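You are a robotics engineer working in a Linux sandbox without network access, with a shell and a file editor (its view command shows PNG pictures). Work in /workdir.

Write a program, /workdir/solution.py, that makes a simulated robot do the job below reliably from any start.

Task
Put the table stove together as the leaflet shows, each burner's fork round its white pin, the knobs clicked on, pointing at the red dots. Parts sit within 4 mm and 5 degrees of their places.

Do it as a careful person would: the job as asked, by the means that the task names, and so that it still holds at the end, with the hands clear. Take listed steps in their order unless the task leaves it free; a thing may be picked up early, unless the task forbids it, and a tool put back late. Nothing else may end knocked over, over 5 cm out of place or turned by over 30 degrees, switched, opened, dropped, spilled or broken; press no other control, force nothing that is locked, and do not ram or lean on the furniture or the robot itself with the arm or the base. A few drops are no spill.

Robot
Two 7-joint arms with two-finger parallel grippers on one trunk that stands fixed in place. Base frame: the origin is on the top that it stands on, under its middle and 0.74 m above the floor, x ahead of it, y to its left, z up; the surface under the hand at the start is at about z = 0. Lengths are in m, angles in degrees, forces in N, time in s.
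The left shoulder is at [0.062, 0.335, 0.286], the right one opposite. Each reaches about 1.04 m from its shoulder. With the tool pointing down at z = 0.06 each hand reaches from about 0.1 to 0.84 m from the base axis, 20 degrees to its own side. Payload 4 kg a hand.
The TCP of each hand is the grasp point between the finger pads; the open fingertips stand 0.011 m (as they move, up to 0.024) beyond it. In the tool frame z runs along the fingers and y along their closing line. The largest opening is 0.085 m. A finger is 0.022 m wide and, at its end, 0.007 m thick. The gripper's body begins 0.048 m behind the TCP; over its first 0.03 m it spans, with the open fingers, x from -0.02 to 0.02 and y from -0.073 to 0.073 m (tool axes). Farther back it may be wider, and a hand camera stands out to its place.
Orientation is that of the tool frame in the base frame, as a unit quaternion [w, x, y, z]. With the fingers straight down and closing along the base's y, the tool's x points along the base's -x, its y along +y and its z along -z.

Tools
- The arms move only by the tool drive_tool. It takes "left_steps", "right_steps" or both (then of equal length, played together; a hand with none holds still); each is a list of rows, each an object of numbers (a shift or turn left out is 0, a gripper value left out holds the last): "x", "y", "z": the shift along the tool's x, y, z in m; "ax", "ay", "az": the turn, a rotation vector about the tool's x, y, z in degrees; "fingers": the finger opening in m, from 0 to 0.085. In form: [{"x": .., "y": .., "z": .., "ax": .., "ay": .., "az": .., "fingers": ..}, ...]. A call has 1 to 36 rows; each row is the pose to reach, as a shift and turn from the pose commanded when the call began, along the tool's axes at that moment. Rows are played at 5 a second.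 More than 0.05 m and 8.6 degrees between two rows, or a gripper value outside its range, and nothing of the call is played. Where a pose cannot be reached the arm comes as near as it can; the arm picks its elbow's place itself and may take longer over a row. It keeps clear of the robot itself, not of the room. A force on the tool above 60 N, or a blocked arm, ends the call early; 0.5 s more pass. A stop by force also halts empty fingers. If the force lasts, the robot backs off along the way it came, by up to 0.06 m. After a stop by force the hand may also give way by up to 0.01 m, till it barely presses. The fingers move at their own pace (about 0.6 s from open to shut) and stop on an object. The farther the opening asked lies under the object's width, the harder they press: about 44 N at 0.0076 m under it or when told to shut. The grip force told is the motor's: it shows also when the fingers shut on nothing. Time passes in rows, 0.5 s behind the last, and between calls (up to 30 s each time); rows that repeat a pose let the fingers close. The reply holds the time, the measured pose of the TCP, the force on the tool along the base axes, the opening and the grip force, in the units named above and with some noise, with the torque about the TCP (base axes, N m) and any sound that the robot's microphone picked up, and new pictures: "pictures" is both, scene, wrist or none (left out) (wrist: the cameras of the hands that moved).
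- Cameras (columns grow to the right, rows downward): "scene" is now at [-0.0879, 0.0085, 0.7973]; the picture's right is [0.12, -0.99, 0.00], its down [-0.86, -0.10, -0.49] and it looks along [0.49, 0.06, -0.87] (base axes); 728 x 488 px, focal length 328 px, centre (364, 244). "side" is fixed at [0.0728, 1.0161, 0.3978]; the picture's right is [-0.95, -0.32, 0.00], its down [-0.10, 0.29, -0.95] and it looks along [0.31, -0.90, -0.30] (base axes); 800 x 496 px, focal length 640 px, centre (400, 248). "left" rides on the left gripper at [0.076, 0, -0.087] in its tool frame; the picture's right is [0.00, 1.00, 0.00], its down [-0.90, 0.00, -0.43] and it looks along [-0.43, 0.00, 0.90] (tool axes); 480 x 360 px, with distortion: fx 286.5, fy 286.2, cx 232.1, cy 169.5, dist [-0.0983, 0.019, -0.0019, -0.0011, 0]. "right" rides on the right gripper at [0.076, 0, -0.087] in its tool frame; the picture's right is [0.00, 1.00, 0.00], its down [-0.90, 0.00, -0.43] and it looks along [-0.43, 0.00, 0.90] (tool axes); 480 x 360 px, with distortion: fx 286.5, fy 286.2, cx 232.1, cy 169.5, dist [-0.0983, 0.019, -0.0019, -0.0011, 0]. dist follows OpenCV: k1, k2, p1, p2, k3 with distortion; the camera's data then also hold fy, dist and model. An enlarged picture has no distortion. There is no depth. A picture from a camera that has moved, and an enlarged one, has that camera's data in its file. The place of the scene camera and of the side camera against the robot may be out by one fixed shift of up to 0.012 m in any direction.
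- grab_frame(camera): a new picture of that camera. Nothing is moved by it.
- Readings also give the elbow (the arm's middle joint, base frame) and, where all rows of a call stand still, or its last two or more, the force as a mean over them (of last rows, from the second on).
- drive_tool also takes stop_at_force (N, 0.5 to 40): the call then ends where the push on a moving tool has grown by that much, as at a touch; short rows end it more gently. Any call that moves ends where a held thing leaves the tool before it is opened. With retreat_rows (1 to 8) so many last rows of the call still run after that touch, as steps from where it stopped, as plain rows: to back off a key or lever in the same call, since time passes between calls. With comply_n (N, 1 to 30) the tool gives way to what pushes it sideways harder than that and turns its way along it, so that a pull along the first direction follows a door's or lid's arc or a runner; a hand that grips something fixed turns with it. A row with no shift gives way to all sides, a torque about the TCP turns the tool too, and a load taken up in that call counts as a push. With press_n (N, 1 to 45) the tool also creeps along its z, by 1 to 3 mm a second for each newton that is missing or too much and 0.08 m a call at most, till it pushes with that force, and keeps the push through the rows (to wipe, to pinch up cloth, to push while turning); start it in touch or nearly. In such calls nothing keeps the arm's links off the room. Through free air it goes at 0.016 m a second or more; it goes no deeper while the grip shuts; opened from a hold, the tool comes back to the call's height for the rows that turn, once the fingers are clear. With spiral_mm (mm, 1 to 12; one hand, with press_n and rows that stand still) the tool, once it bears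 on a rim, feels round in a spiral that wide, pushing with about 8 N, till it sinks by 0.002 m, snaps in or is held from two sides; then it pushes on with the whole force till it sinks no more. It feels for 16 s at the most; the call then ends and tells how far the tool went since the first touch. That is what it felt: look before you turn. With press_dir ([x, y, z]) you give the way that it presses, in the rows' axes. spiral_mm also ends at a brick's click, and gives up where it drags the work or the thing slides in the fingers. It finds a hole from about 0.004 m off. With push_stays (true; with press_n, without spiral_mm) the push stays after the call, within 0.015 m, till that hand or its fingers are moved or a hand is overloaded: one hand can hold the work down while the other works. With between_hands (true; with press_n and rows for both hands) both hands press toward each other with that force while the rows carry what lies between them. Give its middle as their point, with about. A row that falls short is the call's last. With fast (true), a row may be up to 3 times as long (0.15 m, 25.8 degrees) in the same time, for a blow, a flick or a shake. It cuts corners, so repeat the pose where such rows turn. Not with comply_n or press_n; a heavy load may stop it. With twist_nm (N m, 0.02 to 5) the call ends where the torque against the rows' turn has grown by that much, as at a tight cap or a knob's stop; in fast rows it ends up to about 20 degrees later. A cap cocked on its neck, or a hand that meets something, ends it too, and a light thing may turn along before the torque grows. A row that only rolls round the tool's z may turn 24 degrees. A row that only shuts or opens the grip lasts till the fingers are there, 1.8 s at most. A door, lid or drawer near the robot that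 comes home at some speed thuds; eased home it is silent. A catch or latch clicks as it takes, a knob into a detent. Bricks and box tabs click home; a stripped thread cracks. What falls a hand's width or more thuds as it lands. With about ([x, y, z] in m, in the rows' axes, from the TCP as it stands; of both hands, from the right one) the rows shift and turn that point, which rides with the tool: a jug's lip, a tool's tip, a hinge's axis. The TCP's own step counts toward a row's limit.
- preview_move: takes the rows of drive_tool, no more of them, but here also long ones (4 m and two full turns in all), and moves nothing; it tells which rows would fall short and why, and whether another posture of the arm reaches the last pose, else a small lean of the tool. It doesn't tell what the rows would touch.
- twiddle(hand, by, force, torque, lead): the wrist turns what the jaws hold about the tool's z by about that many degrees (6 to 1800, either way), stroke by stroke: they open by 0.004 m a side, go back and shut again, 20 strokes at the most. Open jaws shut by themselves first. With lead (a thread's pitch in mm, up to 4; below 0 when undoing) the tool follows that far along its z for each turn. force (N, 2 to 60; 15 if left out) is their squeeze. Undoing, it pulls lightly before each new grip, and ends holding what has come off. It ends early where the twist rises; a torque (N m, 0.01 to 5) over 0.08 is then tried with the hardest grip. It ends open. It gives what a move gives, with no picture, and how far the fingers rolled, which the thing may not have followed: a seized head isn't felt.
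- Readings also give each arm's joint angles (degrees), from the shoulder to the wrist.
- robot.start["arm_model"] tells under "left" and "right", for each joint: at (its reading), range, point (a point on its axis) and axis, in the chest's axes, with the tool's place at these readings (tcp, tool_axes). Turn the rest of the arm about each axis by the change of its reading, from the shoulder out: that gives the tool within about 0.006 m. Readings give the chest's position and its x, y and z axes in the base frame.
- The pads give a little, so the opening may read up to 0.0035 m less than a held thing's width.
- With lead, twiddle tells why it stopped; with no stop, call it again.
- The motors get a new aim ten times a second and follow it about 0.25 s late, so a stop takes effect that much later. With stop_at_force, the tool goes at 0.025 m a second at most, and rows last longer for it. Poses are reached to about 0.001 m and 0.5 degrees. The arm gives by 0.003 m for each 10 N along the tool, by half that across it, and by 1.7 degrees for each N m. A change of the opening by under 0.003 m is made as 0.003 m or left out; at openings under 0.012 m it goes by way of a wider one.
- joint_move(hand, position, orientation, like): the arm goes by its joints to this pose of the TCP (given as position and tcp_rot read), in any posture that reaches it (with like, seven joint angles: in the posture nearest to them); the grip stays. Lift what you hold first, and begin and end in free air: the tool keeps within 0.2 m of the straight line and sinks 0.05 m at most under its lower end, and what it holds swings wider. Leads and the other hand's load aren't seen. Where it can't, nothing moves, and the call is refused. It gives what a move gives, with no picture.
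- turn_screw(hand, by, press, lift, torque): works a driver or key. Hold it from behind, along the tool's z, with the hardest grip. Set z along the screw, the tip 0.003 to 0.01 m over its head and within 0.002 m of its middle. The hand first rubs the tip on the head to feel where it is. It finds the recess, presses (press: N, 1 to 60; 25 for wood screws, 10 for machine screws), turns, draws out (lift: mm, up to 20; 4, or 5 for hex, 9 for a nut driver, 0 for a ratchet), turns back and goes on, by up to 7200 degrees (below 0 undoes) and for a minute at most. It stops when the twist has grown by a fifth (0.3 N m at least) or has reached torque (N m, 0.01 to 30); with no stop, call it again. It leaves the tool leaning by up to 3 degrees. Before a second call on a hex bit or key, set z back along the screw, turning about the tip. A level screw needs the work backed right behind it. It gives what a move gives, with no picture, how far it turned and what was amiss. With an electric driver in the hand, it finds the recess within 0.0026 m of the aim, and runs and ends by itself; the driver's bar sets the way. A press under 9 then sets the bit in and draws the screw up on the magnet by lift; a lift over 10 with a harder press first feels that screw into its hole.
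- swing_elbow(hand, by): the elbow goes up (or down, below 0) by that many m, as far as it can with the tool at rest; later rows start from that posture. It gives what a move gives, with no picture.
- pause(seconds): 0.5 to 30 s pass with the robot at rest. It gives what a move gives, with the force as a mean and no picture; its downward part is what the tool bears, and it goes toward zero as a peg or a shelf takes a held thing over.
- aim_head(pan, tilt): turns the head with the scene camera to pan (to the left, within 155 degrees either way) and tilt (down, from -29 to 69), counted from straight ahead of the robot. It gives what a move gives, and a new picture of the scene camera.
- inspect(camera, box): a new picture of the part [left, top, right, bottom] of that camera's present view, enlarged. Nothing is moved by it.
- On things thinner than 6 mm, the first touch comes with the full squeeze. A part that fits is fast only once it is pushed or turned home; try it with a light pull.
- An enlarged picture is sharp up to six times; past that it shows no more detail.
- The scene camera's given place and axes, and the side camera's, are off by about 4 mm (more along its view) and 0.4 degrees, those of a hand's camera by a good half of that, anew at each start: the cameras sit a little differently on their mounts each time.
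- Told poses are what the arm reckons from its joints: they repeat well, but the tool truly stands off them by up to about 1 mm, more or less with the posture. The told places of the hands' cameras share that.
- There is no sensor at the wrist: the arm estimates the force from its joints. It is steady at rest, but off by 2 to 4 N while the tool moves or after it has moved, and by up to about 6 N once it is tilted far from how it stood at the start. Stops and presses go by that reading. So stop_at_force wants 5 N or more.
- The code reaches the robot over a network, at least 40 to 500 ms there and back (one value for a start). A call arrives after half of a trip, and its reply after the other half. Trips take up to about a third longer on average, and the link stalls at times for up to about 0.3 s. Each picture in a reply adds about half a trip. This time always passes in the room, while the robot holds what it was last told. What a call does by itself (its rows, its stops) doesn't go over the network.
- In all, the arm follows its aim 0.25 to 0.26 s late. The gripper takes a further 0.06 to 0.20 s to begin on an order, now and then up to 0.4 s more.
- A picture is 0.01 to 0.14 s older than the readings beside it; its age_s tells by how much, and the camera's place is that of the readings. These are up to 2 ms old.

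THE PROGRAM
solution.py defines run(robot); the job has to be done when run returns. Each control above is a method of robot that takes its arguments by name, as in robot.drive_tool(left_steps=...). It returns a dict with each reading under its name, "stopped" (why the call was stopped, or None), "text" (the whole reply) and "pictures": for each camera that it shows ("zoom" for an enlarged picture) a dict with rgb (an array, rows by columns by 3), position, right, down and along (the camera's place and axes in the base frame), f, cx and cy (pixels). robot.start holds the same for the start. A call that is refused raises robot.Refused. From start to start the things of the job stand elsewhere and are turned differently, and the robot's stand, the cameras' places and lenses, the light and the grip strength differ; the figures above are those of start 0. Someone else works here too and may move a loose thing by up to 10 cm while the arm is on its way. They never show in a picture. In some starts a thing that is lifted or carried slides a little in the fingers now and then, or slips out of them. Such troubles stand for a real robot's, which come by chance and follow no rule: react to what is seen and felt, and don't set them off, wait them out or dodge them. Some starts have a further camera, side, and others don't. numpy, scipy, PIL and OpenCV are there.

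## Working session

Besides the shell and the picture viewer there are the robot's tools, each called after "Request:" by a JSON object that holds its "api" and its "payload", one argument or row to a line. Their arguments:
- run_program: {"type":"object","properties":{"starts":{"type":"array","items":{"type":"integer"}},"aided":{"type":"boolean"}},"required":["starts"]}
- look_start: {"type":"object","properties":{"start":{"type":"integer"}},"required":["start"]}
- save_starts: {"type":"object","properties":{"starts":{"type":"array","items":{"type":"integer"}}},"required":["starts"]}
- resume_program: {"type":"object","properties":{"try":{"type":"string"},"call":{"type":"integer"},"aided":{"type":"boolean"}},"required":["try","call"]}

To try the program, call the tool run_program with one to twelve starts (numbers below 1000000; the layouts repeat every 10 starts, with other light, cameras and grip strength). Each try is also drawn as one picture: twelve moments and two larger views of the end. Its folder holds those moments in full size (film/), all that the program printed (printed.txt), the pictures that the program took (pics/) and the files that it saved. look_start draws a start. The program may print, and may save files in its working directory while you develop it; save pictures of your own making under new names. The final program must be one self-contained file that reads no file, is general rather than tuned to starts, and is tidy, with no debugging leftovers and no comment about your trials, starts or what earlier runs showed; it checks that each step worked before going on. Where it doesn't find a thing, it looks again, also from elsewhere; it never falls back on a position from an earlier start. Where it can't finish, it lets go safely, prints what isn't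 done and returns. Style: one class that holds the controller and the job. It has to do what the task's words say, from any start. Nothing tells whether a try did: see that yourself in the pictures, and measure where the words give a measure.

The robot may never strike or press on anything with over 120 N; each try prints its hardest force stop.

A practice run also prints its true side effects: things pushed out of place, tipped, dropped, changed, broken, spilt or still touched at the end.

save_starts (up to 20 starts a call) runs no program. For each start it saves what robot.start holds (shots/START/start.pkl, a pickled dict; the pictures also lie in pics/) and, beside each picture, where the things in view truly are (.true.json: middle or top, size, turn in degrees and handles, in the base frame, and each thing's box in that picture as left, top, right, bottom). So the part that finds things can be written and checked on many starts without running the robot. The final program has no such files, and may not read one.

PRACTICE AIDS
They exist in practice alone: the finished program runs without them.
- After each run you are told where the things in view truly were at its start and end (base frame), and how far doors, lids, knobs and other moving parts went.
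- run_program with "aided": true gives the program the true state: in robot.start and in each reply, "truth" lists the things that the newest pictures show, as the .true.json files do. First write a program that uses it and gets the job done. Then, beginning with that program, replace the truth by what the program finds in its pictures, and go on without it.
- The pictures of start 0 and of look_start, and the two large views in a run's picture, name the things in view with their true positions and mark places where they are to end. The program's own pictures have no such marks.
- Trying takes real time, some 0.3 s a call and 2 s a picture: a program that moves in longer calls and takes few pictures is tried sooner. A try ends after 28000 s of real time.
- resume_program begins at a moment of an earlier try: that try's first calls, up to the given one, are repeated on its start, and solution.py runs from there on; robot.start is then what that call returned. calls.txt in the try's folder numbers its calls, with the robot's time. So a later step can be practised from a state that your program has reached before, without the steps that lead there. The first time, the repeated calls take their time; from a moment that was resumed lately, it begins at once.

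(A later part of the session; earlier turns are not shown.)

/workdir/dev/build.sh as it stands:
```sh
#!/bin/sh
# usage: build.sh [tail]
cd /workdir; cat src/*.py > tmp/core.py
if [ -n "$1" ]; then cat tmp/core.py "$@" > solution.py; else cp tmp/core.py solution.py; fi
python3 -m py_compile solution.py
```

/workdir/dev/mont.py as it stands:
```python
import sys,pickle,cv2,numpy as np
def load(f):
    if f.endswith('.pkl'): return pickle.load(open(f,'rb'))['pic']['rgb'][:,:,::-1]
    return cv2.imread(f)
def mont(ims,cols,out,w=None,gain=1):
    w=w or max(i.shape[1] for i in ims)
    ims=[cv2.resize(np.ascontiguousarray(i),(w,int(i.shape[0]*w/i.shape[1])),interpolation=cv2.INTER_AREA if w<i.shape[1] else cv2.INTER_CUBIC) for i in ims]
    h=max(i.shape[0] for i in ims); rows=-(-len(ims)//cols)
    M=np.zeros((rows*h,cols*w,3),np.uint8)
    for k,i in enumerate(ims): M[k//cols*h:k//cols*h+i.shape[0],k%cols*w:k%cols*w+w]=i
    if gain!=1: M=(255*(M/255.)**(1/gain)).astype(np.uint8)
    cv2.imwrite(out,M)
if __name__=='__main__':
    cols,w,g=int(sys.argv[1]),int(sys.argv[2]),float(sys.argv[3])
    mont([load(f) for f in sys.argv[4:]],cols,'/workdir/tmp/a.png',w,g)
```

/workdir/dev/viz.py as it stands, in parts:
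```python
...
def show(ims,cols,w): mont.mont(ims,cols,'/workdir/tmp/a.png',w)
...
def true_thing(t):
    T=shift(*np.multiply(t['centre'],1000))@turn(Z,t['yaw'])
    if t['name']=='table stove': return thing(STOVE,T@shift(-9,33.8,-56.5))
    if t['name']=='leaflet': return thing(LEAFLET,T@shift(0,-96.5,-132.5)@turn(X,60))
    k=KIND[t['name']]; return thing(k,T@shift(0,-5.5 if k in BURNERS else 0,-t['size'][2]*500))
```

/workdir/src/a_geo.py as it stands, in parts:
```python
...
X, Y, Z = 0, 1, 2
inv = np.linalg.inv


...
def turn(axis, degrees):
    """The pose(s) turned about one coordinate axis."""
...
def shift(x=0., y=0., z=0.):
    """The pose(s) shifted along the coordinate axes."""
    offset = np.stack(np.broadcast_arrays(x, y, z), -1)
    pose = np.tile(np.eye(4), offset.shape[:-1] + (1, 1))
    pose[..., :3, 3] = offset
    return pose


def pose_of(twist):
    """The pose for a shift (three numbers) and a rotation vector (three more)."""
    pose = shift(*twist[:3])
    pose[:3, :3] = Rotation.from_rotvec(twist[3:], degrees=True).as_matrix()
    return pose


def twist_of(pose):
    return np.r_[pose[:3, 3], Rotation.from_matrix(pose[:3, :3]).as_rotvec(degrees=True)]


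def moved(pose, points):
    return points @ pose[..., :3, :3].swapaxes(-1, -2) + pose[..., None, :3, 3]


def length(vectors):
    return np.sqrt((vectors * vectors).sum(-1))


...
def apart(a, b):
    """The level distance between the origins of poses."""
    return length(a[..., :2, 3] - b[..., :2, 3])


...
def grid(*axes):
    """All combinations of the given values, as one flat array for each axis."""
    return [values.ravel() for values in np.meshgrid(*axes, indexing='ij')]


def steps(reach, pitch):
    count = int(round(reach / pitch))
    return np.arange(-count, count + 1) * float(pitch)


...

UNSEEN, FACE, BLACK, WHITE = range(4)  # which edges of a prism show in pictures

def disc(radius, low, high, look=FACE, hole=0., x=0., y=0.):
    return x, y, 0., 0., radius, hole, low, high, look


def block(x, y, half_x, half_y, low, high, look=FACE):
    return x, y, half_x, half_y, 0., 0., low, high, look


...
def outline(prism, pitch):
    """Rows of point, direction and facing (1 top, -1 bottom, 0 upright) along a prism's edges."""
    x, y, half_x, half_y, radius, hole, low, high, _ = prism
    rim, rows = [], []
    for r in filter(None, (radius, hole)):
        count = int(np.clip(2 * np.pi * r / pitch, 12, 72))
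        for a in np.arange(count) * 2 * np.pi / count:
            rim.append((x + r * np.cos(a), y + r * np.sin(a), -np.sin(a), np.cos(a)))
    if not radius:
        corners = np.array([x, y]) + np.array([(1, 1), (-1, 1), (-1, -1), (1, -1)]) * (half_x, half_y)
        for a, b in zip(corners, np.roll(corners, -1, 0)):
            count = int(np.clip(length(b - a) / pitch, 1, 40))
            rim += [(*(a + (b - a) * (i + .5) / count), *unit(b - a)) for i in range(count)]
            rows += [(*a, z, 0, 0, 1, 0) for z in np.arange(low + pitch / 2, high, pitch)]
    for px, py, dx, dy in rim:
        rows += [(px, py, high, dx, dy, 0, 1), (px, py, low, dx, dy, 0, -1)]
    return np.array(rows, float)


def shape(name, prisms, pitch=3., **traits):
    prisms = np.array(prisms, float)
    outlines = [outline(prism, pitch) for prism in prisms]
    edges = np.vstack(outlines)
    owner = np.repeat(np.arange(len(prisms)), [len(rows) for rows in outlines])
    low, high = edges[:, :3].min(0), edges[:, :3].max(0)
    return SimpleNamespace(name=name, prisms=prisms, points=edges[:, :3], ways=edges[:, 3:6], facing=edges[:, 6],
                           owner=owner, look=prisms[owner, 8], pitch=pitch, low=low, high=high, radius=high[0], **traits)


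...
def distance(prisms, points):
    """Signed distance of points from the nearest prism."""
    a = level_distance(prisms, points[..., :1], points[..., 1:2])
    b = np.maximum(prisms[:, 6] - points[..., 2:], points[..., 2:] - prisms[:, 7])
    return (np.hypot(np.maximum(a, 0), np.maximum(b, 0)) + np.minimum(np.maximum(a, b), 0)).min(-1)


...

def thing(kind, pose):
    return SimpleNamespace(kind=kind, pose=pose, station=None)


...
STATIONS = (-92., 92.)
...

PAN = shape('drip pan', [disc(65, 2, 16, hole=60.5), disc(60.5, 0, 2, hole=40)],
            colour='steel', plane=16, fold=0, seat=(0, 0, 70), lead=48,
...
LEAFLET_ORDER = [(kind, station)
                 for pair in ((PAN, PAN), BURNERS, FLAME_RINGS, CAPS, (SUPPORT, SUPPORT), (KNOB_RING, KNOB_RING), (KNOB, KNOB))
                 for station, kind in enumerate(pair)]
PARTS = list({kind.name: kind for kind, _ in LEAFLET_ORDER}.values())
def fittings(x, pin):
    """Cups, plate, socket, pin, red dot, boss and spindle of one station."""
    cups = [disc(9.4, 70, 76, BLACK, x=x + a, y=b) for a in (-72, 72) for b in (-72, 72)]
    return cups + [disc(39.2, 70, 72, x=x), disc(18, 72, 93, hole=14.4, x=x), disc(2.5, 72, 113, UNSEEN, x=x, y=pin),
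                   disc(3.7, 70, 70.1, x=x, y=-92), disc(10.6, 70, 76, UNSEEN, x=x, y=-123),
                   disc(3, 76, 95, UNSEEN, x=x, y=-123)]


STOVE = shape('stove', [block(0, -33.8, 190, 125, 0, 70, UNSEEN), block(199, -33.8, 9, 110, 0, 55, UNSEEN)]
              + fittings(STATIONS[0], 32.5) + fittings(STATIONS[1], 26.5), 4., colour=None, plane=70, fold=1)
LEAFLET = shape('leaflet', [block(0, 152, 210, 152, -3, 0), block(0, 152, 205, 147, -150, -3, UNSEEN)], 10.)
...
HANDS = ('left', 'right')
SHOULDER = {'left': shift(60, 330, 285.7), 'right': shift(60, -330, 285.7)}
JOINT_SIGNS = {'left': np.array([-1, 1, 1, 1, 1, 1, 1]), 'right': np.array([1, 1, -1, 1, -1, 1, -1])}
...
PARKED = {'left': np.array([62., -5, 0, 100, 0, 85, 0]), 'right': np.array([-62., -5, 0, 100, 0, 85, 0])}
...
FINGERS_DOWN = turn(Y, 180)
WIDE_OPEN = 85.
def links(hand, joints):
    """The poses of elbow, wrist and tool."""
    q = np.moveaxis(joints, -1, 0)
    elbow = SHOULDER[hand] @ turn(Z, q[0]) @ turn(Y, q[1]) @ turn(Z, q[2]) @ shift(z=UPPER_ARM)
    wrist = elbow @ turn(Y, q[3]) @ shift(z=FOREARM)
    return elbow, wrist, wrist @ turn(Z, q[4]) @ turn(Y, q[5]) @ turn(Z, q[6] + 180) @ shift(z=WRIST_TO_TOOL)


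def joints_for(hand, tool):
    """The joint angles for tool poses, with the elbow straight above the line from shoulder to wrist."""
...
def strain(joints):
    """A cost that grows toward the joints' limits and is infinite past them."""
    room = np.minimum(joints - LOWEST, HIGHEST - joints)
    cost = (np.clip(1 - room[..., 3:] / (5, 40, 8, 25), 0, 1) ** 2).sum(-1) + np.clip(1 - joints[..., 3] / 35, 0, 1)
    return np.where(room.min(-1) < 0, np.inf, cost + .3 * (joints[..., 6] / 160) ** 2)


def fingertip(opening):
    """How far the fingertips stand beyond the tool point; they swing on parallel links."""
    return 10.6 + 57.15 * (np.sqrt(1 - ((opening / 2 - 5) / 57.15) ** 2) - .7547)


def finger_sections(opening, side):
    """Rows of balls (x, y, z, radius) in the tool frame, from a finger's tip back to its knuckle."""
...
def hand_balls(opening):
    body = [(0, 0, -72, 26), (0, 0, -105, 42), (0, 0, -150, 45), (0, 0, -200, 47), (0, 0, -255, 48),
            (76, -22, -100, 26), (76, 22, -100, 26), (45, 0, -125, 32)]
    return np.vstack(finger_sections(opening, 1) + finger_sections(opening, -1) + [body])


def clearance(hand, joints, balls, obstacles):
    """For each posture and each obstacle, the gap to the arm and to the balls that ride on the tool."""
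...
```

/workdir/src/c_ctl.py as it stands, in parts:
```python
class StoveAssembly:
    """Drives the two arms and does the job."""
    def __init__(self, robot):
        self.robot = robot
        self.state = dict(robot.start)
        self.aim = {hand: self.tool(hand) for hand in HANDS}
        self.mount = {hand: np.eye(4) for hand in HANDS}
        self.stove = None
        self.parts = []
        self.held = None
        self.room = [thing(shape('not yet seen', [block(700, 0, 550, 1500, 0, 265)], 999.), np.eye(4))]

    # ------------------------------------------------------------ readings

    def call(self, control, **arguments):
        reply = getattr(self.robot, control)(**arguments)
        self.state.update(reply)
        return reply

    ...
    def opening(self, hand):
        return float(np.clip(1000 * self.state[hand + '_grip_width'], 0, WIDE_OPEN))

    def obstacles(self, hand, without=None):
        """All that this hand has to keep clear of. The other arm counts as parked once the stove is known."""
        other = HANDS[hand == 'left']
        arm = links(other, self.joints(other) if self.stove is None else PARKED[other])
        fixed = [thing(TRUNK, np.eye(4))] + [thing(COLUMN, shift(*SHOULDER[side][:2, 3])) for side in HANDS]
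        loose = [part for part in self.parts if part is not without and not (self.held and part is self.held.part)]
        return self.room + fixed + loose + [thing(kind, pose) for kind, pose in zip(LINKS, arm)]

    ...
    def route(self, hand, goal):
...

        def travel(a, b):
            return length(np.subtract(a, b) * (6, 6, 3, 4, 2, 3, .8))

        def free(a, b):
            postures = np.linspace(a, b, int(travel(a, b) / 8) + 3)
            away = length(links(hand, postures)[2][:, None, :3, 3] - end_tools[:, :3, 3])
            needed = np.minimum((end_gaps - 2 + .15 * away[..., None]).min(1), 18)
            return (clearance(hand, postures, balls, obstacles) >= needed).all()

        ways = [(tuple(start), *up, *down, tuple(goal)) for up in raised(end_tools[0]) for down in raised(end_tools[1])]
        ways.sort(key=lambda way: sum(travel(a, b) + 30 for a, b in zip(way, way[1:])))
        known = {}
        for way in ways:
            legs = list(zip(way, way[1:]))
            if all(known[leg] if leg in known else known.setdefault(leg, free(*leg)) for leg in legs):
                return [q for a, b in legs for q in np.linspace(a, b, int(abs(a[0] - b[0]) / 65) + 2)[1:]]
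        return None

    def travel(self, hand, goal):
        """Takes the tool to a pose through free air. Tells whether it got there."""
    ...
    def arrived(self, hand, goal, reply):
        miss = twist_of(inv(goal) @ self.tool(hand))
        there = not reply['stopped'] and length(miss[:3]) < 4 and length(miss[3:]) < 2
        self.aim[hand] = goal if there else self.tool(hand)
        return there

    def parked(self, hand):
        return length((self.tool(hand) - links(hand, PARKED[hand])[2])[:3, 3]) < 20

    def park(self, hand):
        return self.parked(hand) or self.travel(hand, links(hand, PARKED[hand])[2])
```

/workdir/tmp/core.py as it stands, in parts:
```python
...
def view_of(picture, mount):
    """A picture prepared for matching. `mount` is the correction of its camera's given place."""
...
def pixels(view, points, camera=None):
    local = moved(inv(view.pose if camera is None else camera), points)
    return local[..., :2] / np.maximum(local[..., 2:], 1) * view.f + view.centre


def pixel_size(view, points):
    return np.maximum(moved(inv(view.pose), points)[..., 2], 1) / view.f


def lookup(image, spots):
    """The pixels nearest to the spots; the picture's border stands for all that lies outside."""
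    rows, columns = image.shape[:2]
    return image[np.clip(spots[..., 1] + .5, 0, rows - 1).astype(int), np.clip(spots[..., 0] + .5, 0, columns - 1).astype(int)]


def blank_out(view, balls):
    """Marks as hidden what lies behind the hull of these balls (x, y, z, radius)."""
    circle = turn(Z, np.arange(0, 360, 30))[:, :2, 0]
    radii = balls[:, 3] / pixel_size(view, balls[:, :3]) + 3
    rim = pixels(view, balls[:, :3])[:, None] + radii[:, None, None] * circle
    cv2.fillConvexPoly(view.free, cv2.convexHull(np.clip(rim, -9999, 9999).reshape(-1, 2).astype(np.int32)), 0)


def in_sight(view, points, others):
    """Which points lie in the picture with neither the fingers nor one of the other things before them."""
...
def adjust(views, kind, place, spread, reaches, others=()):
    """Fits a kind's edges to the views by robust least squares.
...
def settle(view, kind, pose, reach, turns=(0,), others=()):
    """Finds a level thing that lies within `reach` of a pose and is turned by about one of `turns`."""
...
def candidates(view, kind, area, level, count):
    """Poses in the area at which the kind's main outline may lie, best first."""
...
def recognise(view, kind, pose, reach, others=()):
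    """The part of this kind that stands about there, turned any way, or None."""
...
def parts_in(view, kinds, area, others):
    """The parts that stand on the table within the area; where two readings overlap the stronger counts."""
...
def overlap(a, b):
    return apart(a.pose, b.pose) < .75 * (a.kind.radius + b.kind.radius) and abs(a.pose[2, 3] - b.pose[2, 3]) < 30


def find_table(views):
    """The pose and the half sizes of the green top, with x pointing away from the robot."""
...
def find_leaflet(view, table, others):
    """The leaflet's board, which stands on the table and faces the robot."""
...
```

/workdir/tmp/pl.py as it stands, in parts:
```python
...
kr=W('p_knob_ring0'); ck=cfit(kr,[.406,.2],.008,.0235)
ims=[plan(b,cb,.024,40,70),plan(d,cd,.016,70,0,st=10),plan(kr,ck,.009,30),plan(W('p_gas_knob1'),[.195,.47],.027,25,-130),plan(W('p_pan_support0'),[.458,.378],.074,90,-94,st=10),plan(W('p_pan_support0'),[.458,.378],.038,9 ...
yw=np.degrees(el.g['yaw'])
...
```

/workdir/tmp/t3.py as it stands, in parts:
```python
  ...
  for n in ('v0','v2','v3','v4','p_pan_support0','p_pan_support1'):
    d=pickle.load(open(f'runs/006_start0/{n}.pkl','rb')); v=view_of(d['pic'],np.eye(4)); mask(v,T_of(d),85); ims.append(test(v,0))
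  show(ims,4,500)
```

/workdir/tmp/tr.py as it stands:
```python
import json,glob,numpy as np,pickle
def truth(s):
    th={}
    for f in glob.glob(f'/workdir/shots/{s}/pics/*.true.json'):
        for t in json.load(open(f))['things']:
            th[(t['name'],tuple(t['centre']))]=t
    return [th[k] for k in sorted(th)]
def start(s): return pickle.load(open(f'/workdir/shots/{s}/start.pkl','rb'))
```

View /workdir/tmp/a.png

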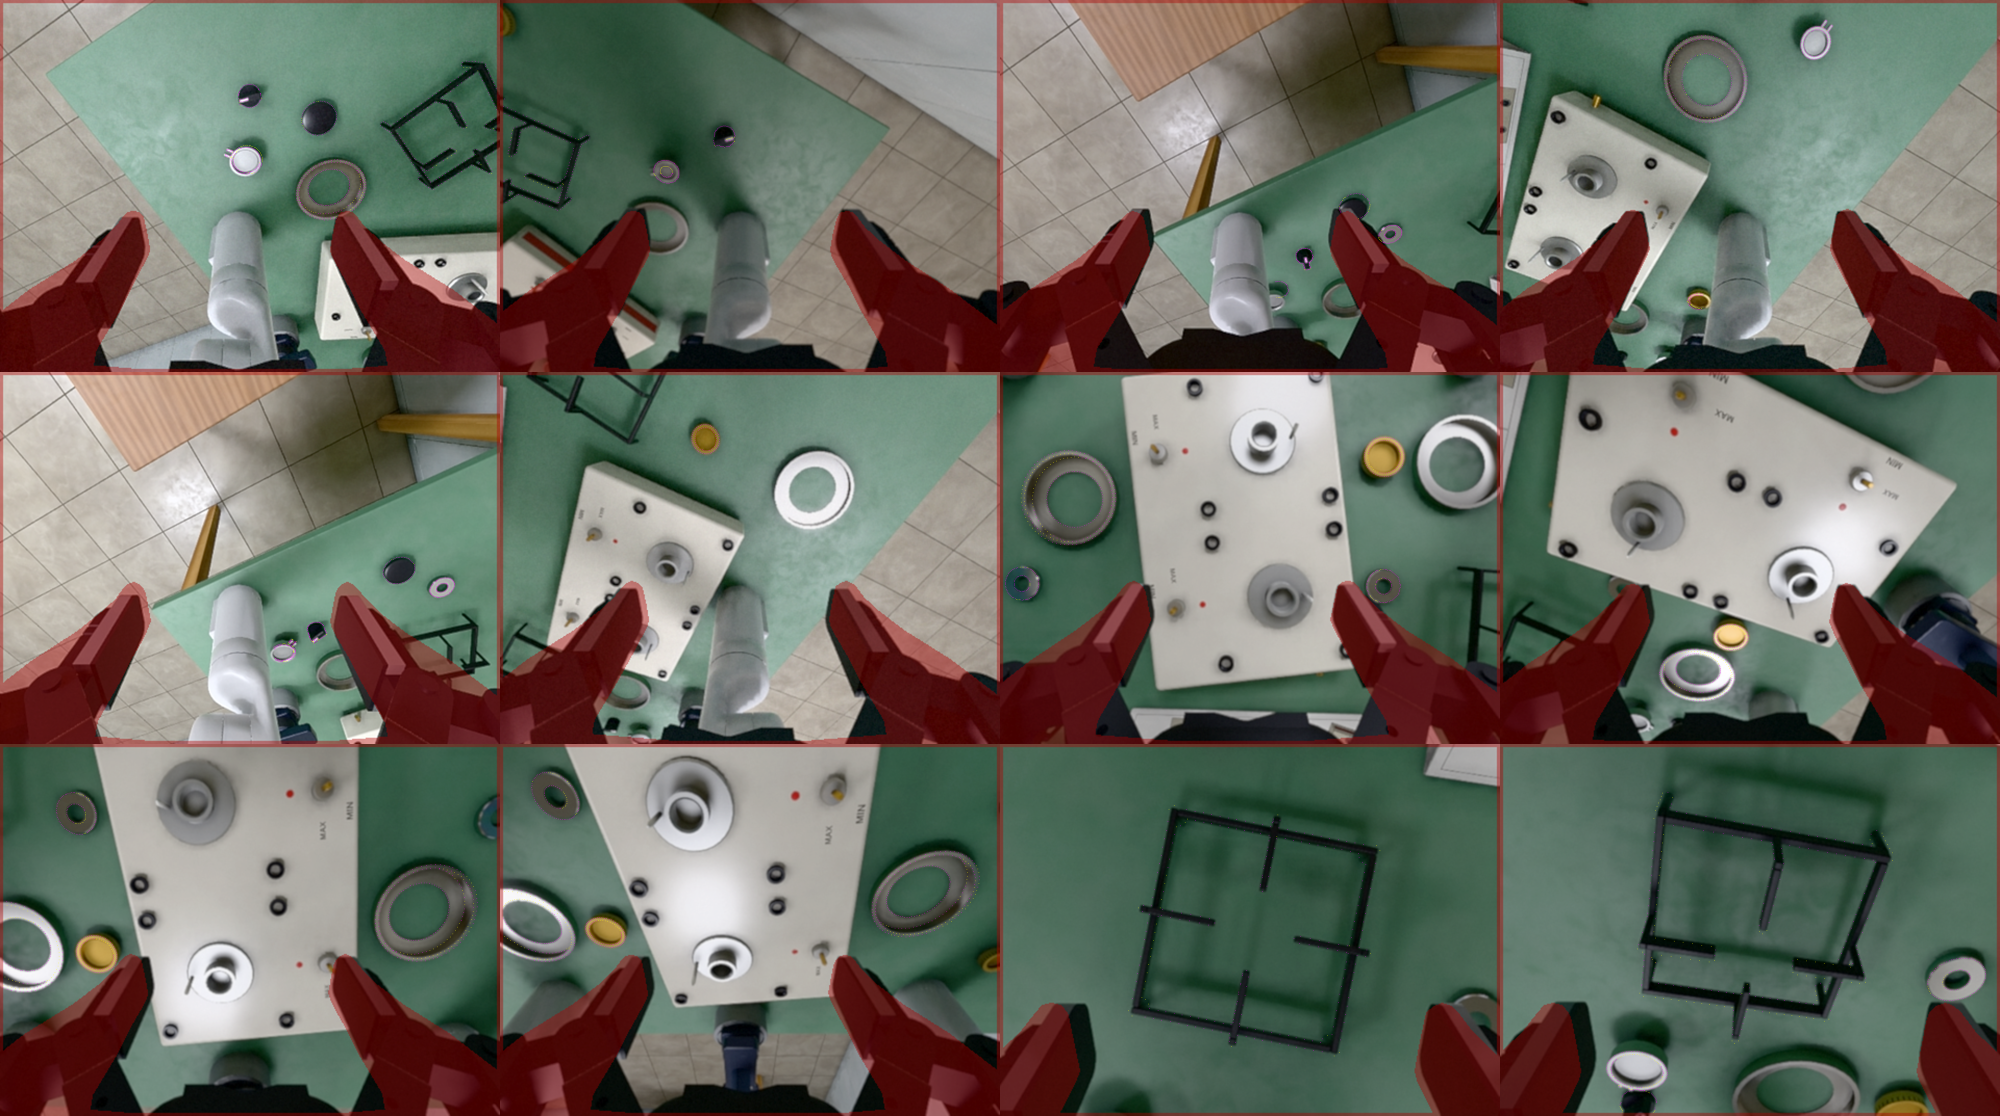

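```bash
cd /workdir; python3 - <<'EOF'
import pickle,numpy as np
for n in ('v0','v0a','v0b','p_gas_knob1'):
    p=pickle.load(open(f'runs/006_start0/{n}.pkl','rb'))['pic']; print(n,p['along'],p['right'],p['f'],p['cx'],p['cy'])
s=open('src/a_geo.py').read()
s=s.replace("UNSEEN, FACE, BLACK, WHITE = range(4)  # which edges of a prism show in pictures",
"UNSEEN, FACE, OUTER, BLACK, WHITE = range(5)  # which edges of a prism show in pictures")
s=s.replace("""    x, y, half_x, half_y, radius, hole, low, high, _ = prism
    rim, rows = [], []
    for r in filter(None, (radius, hole)):""","""    x, y, half_x, half_y, radius, hole, low, high, look = prism
    rim, rows = [], []
    for r in filter(None, (radius, hole * (look != OUTER))):""")
s=s.replace("[disc(65, 2, 16, hole=60.5), disc(60.5, 0, 2, hole=40)]","[disc(65, 2, 16, OUTER, 60.5), disc(60.5, 0, 2, UNSEEN, 45), disc(45, 0, 2, INNER, 40)]")
s=s.replace("UNSEEN, FACE, OUTER, BLACK, WHITE = range(5)","UNSEEN, FACE, OUTER, INNER, BLACK, WHITE = range(6)").replace("(radius, hole * (look != OUTER))","(radius * (look != INNER), hole * (look != OUTER))")
s=s.replace("disc(60.5, 0, 2, UNSEEN, 45), disc(45, 0, 2, INNER, 40)]","disc(60.5, 0, 2, INNER, 40)]")
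s=s.replace("disc(18, 72, 93, hole=14.4, x=x)","disc(18, 72, 93, OUTER, 12.3, x)")
s+='''
LEANS = np.array([0, 8, -8, 16, -16, 23, -23, 30, -30])
HOVER = shift(z=-100)


def grips_for(kind):
    """Tool poses in the part's frame and what each costs. The hand leans about its closing line only."""
    hold, lean = grid(np.arange(len(kind.holds)), LEANS)
    x, y, angle = np.array(kind.holds, float)[hold].T
    corner = -6 * np.clip(lean / 15, -1, 1)
    height = kind.tip + (11 - abs(corner)) * abs(np.sin(np.radians(lean)))
    grips = (shift(x, y, height) @ turn(Z, angle) @ FINGERS_DOWN @ turn(Y, lean)
             @ shift(-corner, 0, -fingertip(kind.width)))
    return grips, abs(lean) / 30 + ((lean - 3) / 22) ** 2 + (((angle + 45) % 90 - 45) / 35) ** 2


def same_ways(kind):
    """The turns that leave a part as it is."""
    return turn(Z, np.arange(0, 360, 360 / kind.fold if kind.fold else 15))


def way_length(a, b):
    """About how far the arm's parts go between two postures."""
    return length(np.subtract(a, b) * (6, 6, 3, 4, 2, 3, .8))

'''
open('src/a_geo.py','w').write(s)
s=open('src/c_ctl.py').read()
s=s.replace("""        def travel(a, b):
            return length(np.subtract(a, b) * (6, 6, 3, 4, 2, 3, .8))

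""","").replace("int(travel(a, b) / 8)","int(way_length(a, b) / 8)").replace("sum(travel(a, b) + 30","sum(way_length(a, b) + 30")
s=s.replace("""        self.held = None
        self.room""","""        self.held = None
        self.table = None
        self.lens = {}
        self.failed = []
        self.room""")
s=s.replace("return self.room + fixed + loose +","return self.room + [self.stove] * bool(self.stove) + fixed + loose +")
s+='''
    def slide(self, hand, goal, **options):
        """Moves the tool along a straight line. Tells whether it got there."""
        twist = twist_of(inv(self.aim[hand]) @ goal)
        count = int(max(length(twist[:3]) / 25, length(twist[3:]) / 6)) + 1
        rows = [dict(zip(('x', 'y', 'z', 'ax', 'ay', 'az'), (twist * ([.001] * 3 + [1] * 3) * (i + 1) / count).tolist()))
                for i in range(count)]
        return self.arrived(hand, goal, self.call('drive_tool', **{hand + '_steps': rows}, **options))

    def fingers(self, hand, opening):
        self.call('drive_tool', **{hand + '_steps': [{'fingers': opening / 1000}]})

    # ------------------------------------------------------------ looking

    def picture(self, hand, tiles):
        """The hand camera's whole view without distortion, pieced together from enlarged tiles."""
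        whole = self.robot.start['pictures'][hand]
        size = np.array(whole['rgb'].shape[1::-1])
        pieces = []
        for corner in itertools.product(range(tiles), repeat=2):
            box = np.clip([size * corner // tiles - 8, size * np.add(corner, 1) // tiles + 8], 0, size)
            pieces.append(self.robot.inspect(camera=hand, box=box.ravel().tolist())['pictures']['zoom'])
        if tiles == 1:
            return pieces[0]
        joined = dict(pieces[0], **{key: whole[key] * tiles for key in ('f', 'cx', 'cy')})
        joined['rgb'] = np.zeros((*size[::-1] * tiles, 3), np.uint8)
        for piece in pieces:
            scale = joined['f'] / piece['f']
            place = np.c_[scale * np.eye(2), [joined[key] - .5 - scale * (piece[key] - .5) for key in ('cx', 'cy')]]
            cv2.warpAffine(piece['rgb'], place, size * tiles, joined['rgb'], cv2.INTER_LINEAR, cv2.BORDER_TRANSPARENT)
        return joined

    def look(self, hand, tiles=1):
        """A view of the hand's camera, with the hand itself blanked out."""
        view, tool = view_of(self.picture(hand, tiles), self.mount[hand]), self.tool(hand)
        for side in (1, -1):
            rows = finger_sections(self.opening(hand), side) + [np.array([(0, 0, -66, 31)])]
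            for pair in zip(rows, rows[1:]):
                balls = np.vstack(pair)
                blank_out(view, np.c_[moved(tool, balls[:, :3]), balls[:, 3]])
        return view

    def screens(self, hand, without=None):
        """The things that may hide a part from this hand's camera."""
        return [other for other in self.obstacles(hand, without) if other.kind.name not in ('not yet seen', 'walls', 'table')]

    def survey(self):
        """Finds table, stove and leaflet with the head's camera."""
        if not all([self.park(hand) for hand in HANDS]) and not all(self.park(hand) for hand in HANDS):
            raise RuntimeError('the arms cannot be moved out of the view')
        views = []
        for pans in ((20, -20), (0,), (45, -45)):
            views += [view_of(self.call('aim_head', pan=pan, tilt=60)['pictures']['scene'], np.eye(4)) for pan in pans]
            self.table = find_table(views)
            if self.table is None:
                continue
            corners = moved(self.table.pose, np.array([(*self.table.half * signs, 0) for signs in itertools.product((1, -1), repeat=2)]))
            area = (*corners[:, :2].min(0) + 150, *corners[:, :2].max(0) - 150)
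            stoves = [settle(view, STOVE, pose, 8, steps(4, 2)) for view in views for pose in candidates(view, STOVE, area, 0, 2)]
            stove = max(stoves, key=lambda found: found.evidence, default=None)
            if stove is None or stove.share < .55:
                continue
            leaflet = max((find_leaflet(view, self.table, [stove]) for view in views), key=lambda found: found.evidence)
            if leaflet.share > .6:
                break
        else:
            raise RuntimeError('the table with stove and leaflet is not in sight')
        deep, wide = self.table.half
        walls = [block(deep + 490, 0, 500, 2000, 0, 2000)] + [block(0, side * (wide + 595), 2000, 500, 0, 2000)
                                                              for side in (1, -1) if side * self.table.pose[1, 3] + wide > 620]
        self.stove = stove
        self.room = [leaflet, thing(shape('walls', walls, 999.), self.table.pose),
                     thing(shape('table', [block(0, 0, deep, wide, -50, 0)], 999.), self.table.pose),
                     thing(shape('not yet seen', [block(0, 0, deep, wide, 0, 80)], 999.), self.table.pose)]

    def vantages(self, hand, targets, span):
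        """Free tool poses from which the hand's camera looks at one of the targets, with postures and costs."""
        if hand not in self.lens:
            self.lens[hand] = (self.look(hand), self.tool(hand))
        view, tool = self.lens[hand]
        index, angle, lean = grid(np.arange(len(targets)), np.arange(0, 360, 30), (-10, 5, 20, 30))
        poses = (shift(*targets[index].T) @ turn(Z, angle) @ FINGERS_DOWN @ turn(Y, lean)
                 @ inv(inv(tool) @ view.pose @ shift(y=-.12 * span, z=span))[None] * 1)
        poses = turn(Z, angle) @ FINGERS_DOWN @ turn(Y, lean)
        focus = (inv(tool) @ view.pose @ shift(y=-.12 * span, z=span))[:3, 3]
        poses[:, :3, 3] = targets[index] - poses[:, :3, :3] @ focus
        joints = joints_for(hand, poses)
        cost = strain(joints)
        free = np.isfinite(cost)
        free[free] = clearance(hand, joints[free], hand_balls(WIDE_OPEN), self.obstacles(hand)).min(-1) > 25
        return poses[free], joints[free], cost[free]

    def calibrate(self, hand):
        """Finds how the hand's camera truly sits, and where the stove is, from views all round the stove."""
        views, poses = [], []
        for roll, span in ((-115, 250), (115, 250), (0, 330), (60, 290), (-60, 290)):
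            targets = moved(self.stove.pose, np.array([(x, y, 70.) for x in (-50, 0, 50) for y in (-50, 0)]))
            tools, joints, cost = self.vantages(hand, targets, span)
            order = np.argsort(cost + abs(joints[:, 6] - roll) / 20)
            if any(self.travel(hand, tools[i]) for i in order[:4]):
                view = self.look(hand)
                found = settle(view, STOVE, self.stove.pose, 18, steps(2, 1))
                if found.share > .5:
                    views.append(view)
                    poses.append(found.pose)
            if len(views) == 3:
                break
        else:
            raise RuntimeError(f'the {hand} camera does not find the stove')
        start = poses[0] @ pose_of(np.mean([twist_of(inv(poses[0]) @ pose) for pose in poses], 0))
        x = adjust(views, STOVE, lambda x: (start @ pose_of(x[:6]), pose_of(x[6:])),
                   (4, 4, .3, 0, 0, 1, 3, 3, 4, .3, .3, .3), (6, 4, 2, 1.2, 1))
        self.stove.pose, self.mount[hand] = start @ pose_of(x[:6]), self.mount[hand] @ pose_of(x[6:])

    def table_cells(self, pitch, margin):
        """Points of the table top, at least `margin` from its edge and from the fixed things on it."""
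        x, y = grid(*[steps(half - margin - pitch / 2, pitch) for half in self.table.half])
        cells = moved(self.table.pose, np.c_[x, y, 0 * x])
        for other in self.screens('left'):
            if other.kind not in PARTS:
                cells = cells[distance(other.kind.prisms, moved(inv(other.pose), cells)) > margin]
        return cells

    def missing(self):
        """The kinds of which fewer are known than the stove needs."""
        return [kind for kind in PARTS
                if sum(part.kind is kind for part in self.parts) < sum(needed is kind for needed, _ in LEAFLET_ORDER)]

    def take_stock(self, hand, view):
        """Brings the list of loose parts up to date with a view."""
        fixed = [other for other in self.screens(hand) if other.kind not in PARTS or other.station is not None]
        doubted = []
        for part in [part for part in self.parts if part.station is None]:
            points = moved(part.pose, part.kind.points[::5])
            if in_sight(view, points, self.screens(hand, part)).mean() > .75 and pixel_size(view, points).max() < 1.3:
                found = recognise(view, part.kind, part.pose, 6, self.screens(hand, part))
                if found is None:
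                    doubted.append(part)
                elif found.pixel < 1.3 * part.pixel or apart(found.pose, part.pose) > 3:
                    vars(part).update(vars(found))
        cells = self.table_cells(20, 0)
        cells = cells[in_sight(view, cells, fixed) & (pixel_size(view, cells) < 1.3)]
        if not len(cells) or not (doubted or self.missing()):
            return doubted
        area = (*cells[:, :2].min(0), *cells[:, :2].max(0))
        for found in parts_in(view, PARTS, area, fixed):
            if found.pixel > 1.3 or length(cells - found.pose[:3, 3]).min() > 40:
                continue
            rivals = [part for part in self.parts if overlap(part, found)]
            if any(part not in doubted and (part.kind is found.kind or part.evidence > found.evidence) for part in rivals):
                continue
            self.parts = [part for part in self.parts if part not in rivals]
            if found.kind not in self.missing():
                mates = [part for part in self.parts if part.kind is found.kind and part.station is None]
                old = min(mates, key=lambda part: (part not in doubted, apart(part.pose, found.pose)), default=None)
                if old is None or (old not in doubted and found.share < min(old.share, .8)):
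                    continue
                self.parts.remove(old)
            self.parts.append(found)
        return [part for part in doubted if part in self.parts]

    def search(self, wanted, near=None, looks=12):
        """Looks the table over, where it has been seen least, until none of the wanted kinds is missing."""
        cells = self.table_cells(30, 10)
        unseen = np.ones(len(cells)) if near is None else .03 + np.exp(-(length(cells - near[:3, 3]) / 200) ** 2)
        lookouts = {}
        for hand in HANDS:
            tools, joints, cost = self.vantages(hand, self.table_cells(110, 0), 400)
            view, tool = self.lens[hand]
            points = moved(tool @ inv(tools), cells)
            covered = (lookup(cv2.erode(view.free, np.ones((25, 25))), pixels(view, points)) > 0) & (pixel_size(view, points) < 2)
            lookouts[hand] = tools, joints, covered, 1 / (4 + cost)
        for _ in range(looks):
            if not any(kind in wanted for kind in self.missing()):
                return True
            gains = {hand: covered @ unseen * worth / (1 + self.effort(hand, joints))
                     for hand, (_, joints, covered, worth) in lookouts.items()}
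            hand = max(HANDS, key=lambda hand: gains[hand].max(initial=0))
            (tools, joints, covered, worth), best = lookouts[hand], gains[hand].argmax()
            worth[way_length(joints, joints[best]) < 120] *= .2
            if self.travel(hand, tools[best]):
                self.open_to(hand, WIDE_OPEN)
                view = self.look(hand, 2)
                self.take_stock(hand, view)
                unseen[covered[best]] *= np.where(in_sight(view, cells[covered[best]], self.screens(hand)), .04, .6)
        return not any(kind in wanted for kind in self.missing())

    def open_to(self, hand, opening):
        if abs(self.opening(hand) - opening) > 3:
            self.fingers(hand, opening)

    # ------------------------------------------------------------ planning

    def effort(self, hand, joints):
        """What it costs to get this hand from where it is to the postures."""
        return way_length(joints, self.joints(hand)) / 1500 + .3 * (not self.parked(HANDS[hand == 'left']))

    def rate(self, hand, part, tools, lead, from_here=False):
        """What it costs to grip or release the part with the tool at these poses; infinite where it cannot be."""
        flat = tools.reshape(-1, 4, 4)
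        joints = joints_for(hand, np.stack([flat, flat @ shift(z=-20), shift(z=lead + 10) @ flat, flat @ HOVER], 1))
        cost = strain(joints).max(1) + (self.effort(hand, joints[:, 3]) if from_here else 0)
        for side, pose in self.failed:
            cost += 3 * (side == hand) * (length((flat - pose)[:, :3].reshape(-1, 12) * np.tile((60, 60, 60, 1), 3)) < 30)
        able = np.isfinite(cost)
        obstacles = [other for other in self.obstacles(hand, part) if other.kind.name != 'not yet seen']
        near = np.array([other.kind in PARTS or other.kind is STOVE or other.kind.name == 'table' for other in obstacles])
        gaps = clearance(hand, joints[able], hand_balls(part.kind.opening), obstacles).min(1) - np.where(near, .8, 8)
        cost[able] += np.where(gaps < 0, np.inf, 2 * np.clip(1 - gaps / 10, 0, 1) ** 2).sum(1)
        return cost.reshape(tools.shape[:-2])

    def seat(self, kind, station):
        return self.stove.pose @ shift(STATIONS[station]) @ shift(*kind.seat)

    def free_spots(self, part):
        """Poses on the table at which the part may be set down."""
        cells = self.table_cells(35, part.kind.radius + 25)
        room = np.full(len(cells), 60.)
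        for other in self.parts:
            if other is not part and other.station is None:
                reach = length(other.kind.points[:, :2]).max() + length(part.kind.points[:, :2]).max()
                room = np.minimum(room, length(cells[:, :2] - other.pose[:2, 3]) - reach)
        return shift(*cells[room > 15].T)

    def plan(self, part, station):
        """The best way to grip the part: for its seat, or else for a spot from which it can be gripped anew."""
        kind, ways = part.kind, same_ways(part.kind)[:, None]
        grips, awkward = grips_for(kind)
        picks, puts, plans = {}, {}, []
        for hand in HANDS:
            picks[hand] = self.rate(hand, part, part.pose @ ways @ grips, TABLE_LEAD, True) + awkward
            puts[hand] = self.rate(hand, part, self.seat(kind, station) @ ways @ grips, kind.lead).min(0)
            cost = picks[hand] + puts[hand]
            way, grip = np.unravel_index(cost.argmin(), cost.shape)
            plans.append(SimpleNamespace(cost=cost.min(), hand=hand, grip=ways[way, 0] @ grips[grip], spot=None))
        if min(plan.cost for plan in plans) > RELAY_COST + 2.5:
            spots = self.free_spots(part)
            spots = spots[np.argsort(apart(spots, part.pose) + apart(spots, self.seat(kind, station))
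                                     + 2 * np.maximum(*[abs(apart(spots, SHOULDER[hand]) - 470) for hand in HANDS]))[:40]]
            spots = (spots[:, None] @ turn(Z, np.arange(0, 360 / max(kind.fold, 1), 30 if kind.fold else 360))).reshape(-1, 1, 1, 4, 4)
            ways = ways[::2] if not kind.fold else ways

            def at_spots(hand, cost):
                few = np.argsort(cost)[:4]
                return few, self.rate(hand, part, spots @ ways @ grips[few], TABLE_LEAD).min(1) + cost[few]

            onward = np.min([at_spots(hand, puts[hand] + awkward)[1].min(1, initial=np.inf) for hand in HANDS], 0)
            for hand in HANDS if len(spots) else ():
                few, cost = at_spots(hand, picks[hand].min(0))
                cost = cost + onward[:, None] + RELAY_COST
                spot, grip = np.unravel_index(cost.argmin(), cost.shape)
                plans.append(SimpleNamespace(cost=cost.min(), hand=hand, spot=spots[spot, 0, 0],
                                             grip=same_ways(kind)[picks[hand][:, few[grip]].argmin()] @ grips[few[grip]]))
        best = min(plans, key=lambda plan: plan.cost)
        best.part = part
        return best
'''
s=s.replace("""        poses = (shift(*targets[index].T) @ turn(Z, angle) @ FINGERS_DOWN @ turn(Y, lean)
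                 @ inv(inv(tool) @ view.pose @ shift(y=-.12 * span, z=span))[None] * 1)
""","")
open('src/c_ctl.py','w').write(s)
s=open('src/a_geo.py').read()
s=s.replace("HOVER = shift(z=-100)\n","HOVER = shift(z=-100)\nTABLE_LEAD = 30\nRELAY_COST = 2.\n")
s=s.replace("""def thing(kind, pose):
    return SimpleNamespace(kind=kind, pose=pose, station=None)""","""def thing(kind, pose):
    return SimpleNamespace(serial=next(SERIALS), kind=kind, pose=pose, station=None)""")
s=s.replace("inv = np.linalg.inv\n","SERIALS = itertools.count()  # every thing and shape carries one, so that it equals only itself\ninv = np.linalg.inv\n")
s=s.replace("return SimpleNamespace(name=name, prisms","return SimpleNamespace(serial=next(SERIALS), name=name, prisms")
open('src/a_geo.py','w').write(s)
EOF
dev/build.sh; cat > tmp/t4.py <<'EOF'
import sys; sys.path.insert(0,'/workdir/dev')
from viz import *
from tr import *
def world(s):
    st=start(s); S=StoveAssembly(SimpleNamespace(start=st)); tt=[true_thing(t) for t in truth(s)]
    for t in tt: t.pose[2,3]=0
    S.table=find_table([view_of(st['pictures']['scene'],np.eye(4))]); deep,wide=S.table.half
    walls = [block(deep + 490, 0, 500, 2000, 0, 2000)] + [block(0, side * (wide + 595), 2000, 500, 0, 2000) for side in (1, -1) if side * S.table.pose[1, 3] + wide > 620]
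    S.stove=[t for t in tt if t.kind is STOVE][0]; S.parts=[t for t in tt if t.kind in PARTS]
    S.room=[t for t in tt if t.kind is LEAFLET]+[thing(shape('walls', walls, 999.), S.table.pose),thing(shape('table', [block(0, 0, deep, wide, -50, 0)], 999.), S.table.pose)]
    for h in HANDS: setq(S,h,PARKED[h])
    return S
def setq(S,h,q):
    T=links(h,q)[2]; S.state[h+'_joint angles']=q*JOINT_SIGNS[h]; S.state[h+'_position']=T[:3,3]/1000; S.state[h+'_tcp_rot']=np.roll(Rotation.from_matrix(T[:3,:3]).as_quat(),1)
def lean(g): return np.degrees(np.arcsin(g[2,0]))
if __name__=='__main__':
  for s in range(10):
    S=world(s); out=[]; t0=time.time()
    for kind,stn in LEAFLET_ORDER:
        o=kind.name[0]+kind.name[-3:]+':'
        for k in range(3):
            p=min((S.plan(x,stn) for x in S.parts if x.kind is kind and x.station is None),key=lambda p:p.cost)
            o+=f'{p.hand[0]}{lean(p.grip):.0f}({p.cost:.1f})'
            if p.spot is None or not np.isfinite(p.cost): p.part.pose=S.seat(kind,stn); p.part.station=stn; break
            p.part.pose=p.spot; o+='>'
        out.append(o)
    print(s,round(time.time()-t0),' '.join(out))
EOF
python3 tmp/t4.py
```

```text
v0 [ 3.1e-03 -1.0e-04 -1.0e+00] [ 2.2e-03  1.0e+00 -1.0e-04] 255.1 230.1 166.6
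v0a [ 0.003  0.    -1.   ] [0.0021 1.     0.    ] 543.2 258.0 337.7
v0b [ 3.e-03 -1.e-04 -1.e+00] [ 2.2e-03  1.0e+00 -1.0e-04] 544.6 223.1 64.9
p_gas_knob1 [-0.4009 -0.4169 -0.8158] [ 0.7193 -0.6947  0.0015] 1275.2 242.5 181.3
0 11 dpan:r-0(0.9) dpan:r-0(1.1) lner:l-0(0.6) sner:r-0(0.5) ling:r-0(0.6) sing:l-16(2.4) lcap:l-0(0.3) scap:r-0(0.3) port:l-0(0.3) port:r-0(0.3) king:r-0(1.6) king:l-0(1.7) gnob:r-0(0.5) gnob:l-30(6.3)>r-0(0.7)
1 4 dpan:r-0(0.7) dpan:r-0(1.0) lner:r-0(0.7) sner:r-0(0.2) ling:l-0(0.4) sing:r-0(0.2) lcap:r-0(0.9) scap:r-0(0.3) port:r-0(0.3) port:r-0(0.5) king:l-0(1.6) king:r-8(2.3) gnob:r-0(0.5) gnob:r-8(1.1)
2 5 dpan:l-0(1.1) dpan:r-0(1.1) lner:l-16(1.7) sner:r-30(4.3) ling:l-0(0.3) sing:r-0(0.2) lcap:l-0(0.3) scap:r-0(0.3) port:r-0(0.4) port:l-0(0.4) king:r-0(1.6) king:l-0(1.6) gnob:l-0(0.4) gnob:r-0(1.0)
3 10 dpan:r-0(0.7) dpan:r-0(1.0) lner:r-0(0.8) sner:r-0(0.4) ling:l-0(0.3) sing:l23(4.6) lcap:r-8(1.2) scap:r-0(0.2) port:r-0(0.3) port:r-0(0.5) king:r-0(1.5) king:l8(1.9) gnob:r-0(0.4) gnob:l-8(3.3)>r-8(1.0)
4 5 dpan:l-0(1.1) dpan:r-0(1.1) lner:r23(2.8) sner:r-16(1.8) ling:l-0(0.3) sing:r-0(0.3) lcap:l-0(0.3) scap:r-0(0.3) port:l-0(0.4) port:r-0(0.3) king:l-0(1.5) king:r-0(1.6) gnob:l-0(0.3) gnob:r-23(3.0)
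5 5 dpan:r-0(0.9) dpan:r-0(1.1) lner:l-16(1.8) sner:l-8(1.5) ling:l-0(0.2) sing:r-0(0.3) lcap:l-0(0.3) scap:r-0(0.3) port:l-0(0.4) port:r-0(0.3) king:l-0(1.6) king:r-16(2.4) gnob:r-0(0.2) gnob:l-0(0.3)
6 4 dpan:r-0(0.7) dpan:r-0(1.0) lner:r-8(1.5) sner:r-0(0.2) ling:l-8(1.1) sing:r-0(0.2) lcap:r-0(0.6) scap:r-0(0.2) port:r-0(0.3) port:r-0(0.7) king:l-0(1.7) king:r-16(3.1) gnob:r-0(0.5) gnob:r-16(2.1)
7 10 dpan:r-0(1.0) dpan:l-0(1.0) lner:r-0(4.1)>r-16(1.8) sner:r-8(1.0) ling:l16(1.4) sing:r-8(0.7) lcap:r-8(1.3) scap:r-8(0.8) port:r-0(0.3) port:l-0(0.5) king:r-0(1.6) king:l-0(1.7) gnob:r-0(0.5) gnob:r-0(0.7)
8 6 dpan:r-0(0.8) dpan:r-0(1.1) lner:r16(2.8) sner:r-16(1.8) ling:l-0(0.2) sing:l-8(1.4) lcap:l-0(0.3) scap:r-0(0.2) port:r-0(0.4) port:l-0(0.3) king:r-0(1.5) king:r8(2.1) gnob:r-0(0.2) gnob:l-16(1.5)
9 13 dpan:l-0(1.0) dpan:r-16(1.8) lner:l-0(inf) sner:r-0(0.8) ling:r-0(0.6) sing:r-0(0.2) lcap:l-0(0.4) scap:r-0(0.2) port:r-0(0.3) port:r-0(0.5) king:l-0(1.6) king:r-0(4.9)>l-0(1.8) gnob:r-0(0.4) gnob:r8(3.2)>l-0(0.8)
```

```bash
cd /workdir; cat > tmp/t5.py <<'EOF'
import sys; sys.path.insert(0,'/workdir/dev')
from viz import *
from tr import *
ims=[]
for s in (1,6,9):
    v=view_of(start(s)['pictures']['side'],np.eye(4)); print(v.pose[:3,3])
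    x,z=np.meshgrid(np.arange(-250,250,1.),np.arange(700,-20,-1.)); u=pixels(v,np.dstack([x,0*x,z])).astype(np.float32)
    im=cv2.remap((255*(v.rgb[:,:,::-1]/255)**.6).astype(np.uint8),u,None,cv2.INTER_LINEAR)
    im[::4,::50]=(255,0,255); im[::50,::4]=(255,0,255); im[:,250]=(0,0,255); im[700]=(0,0,255); ims.append(im)
show(ims,3,500)
EOF
python3 tmp/t5.py
```

```text
[570.9 788.3 491.5]
[ 478.2 1066.2  726.4]
[361.2 845.1 402.7]
```

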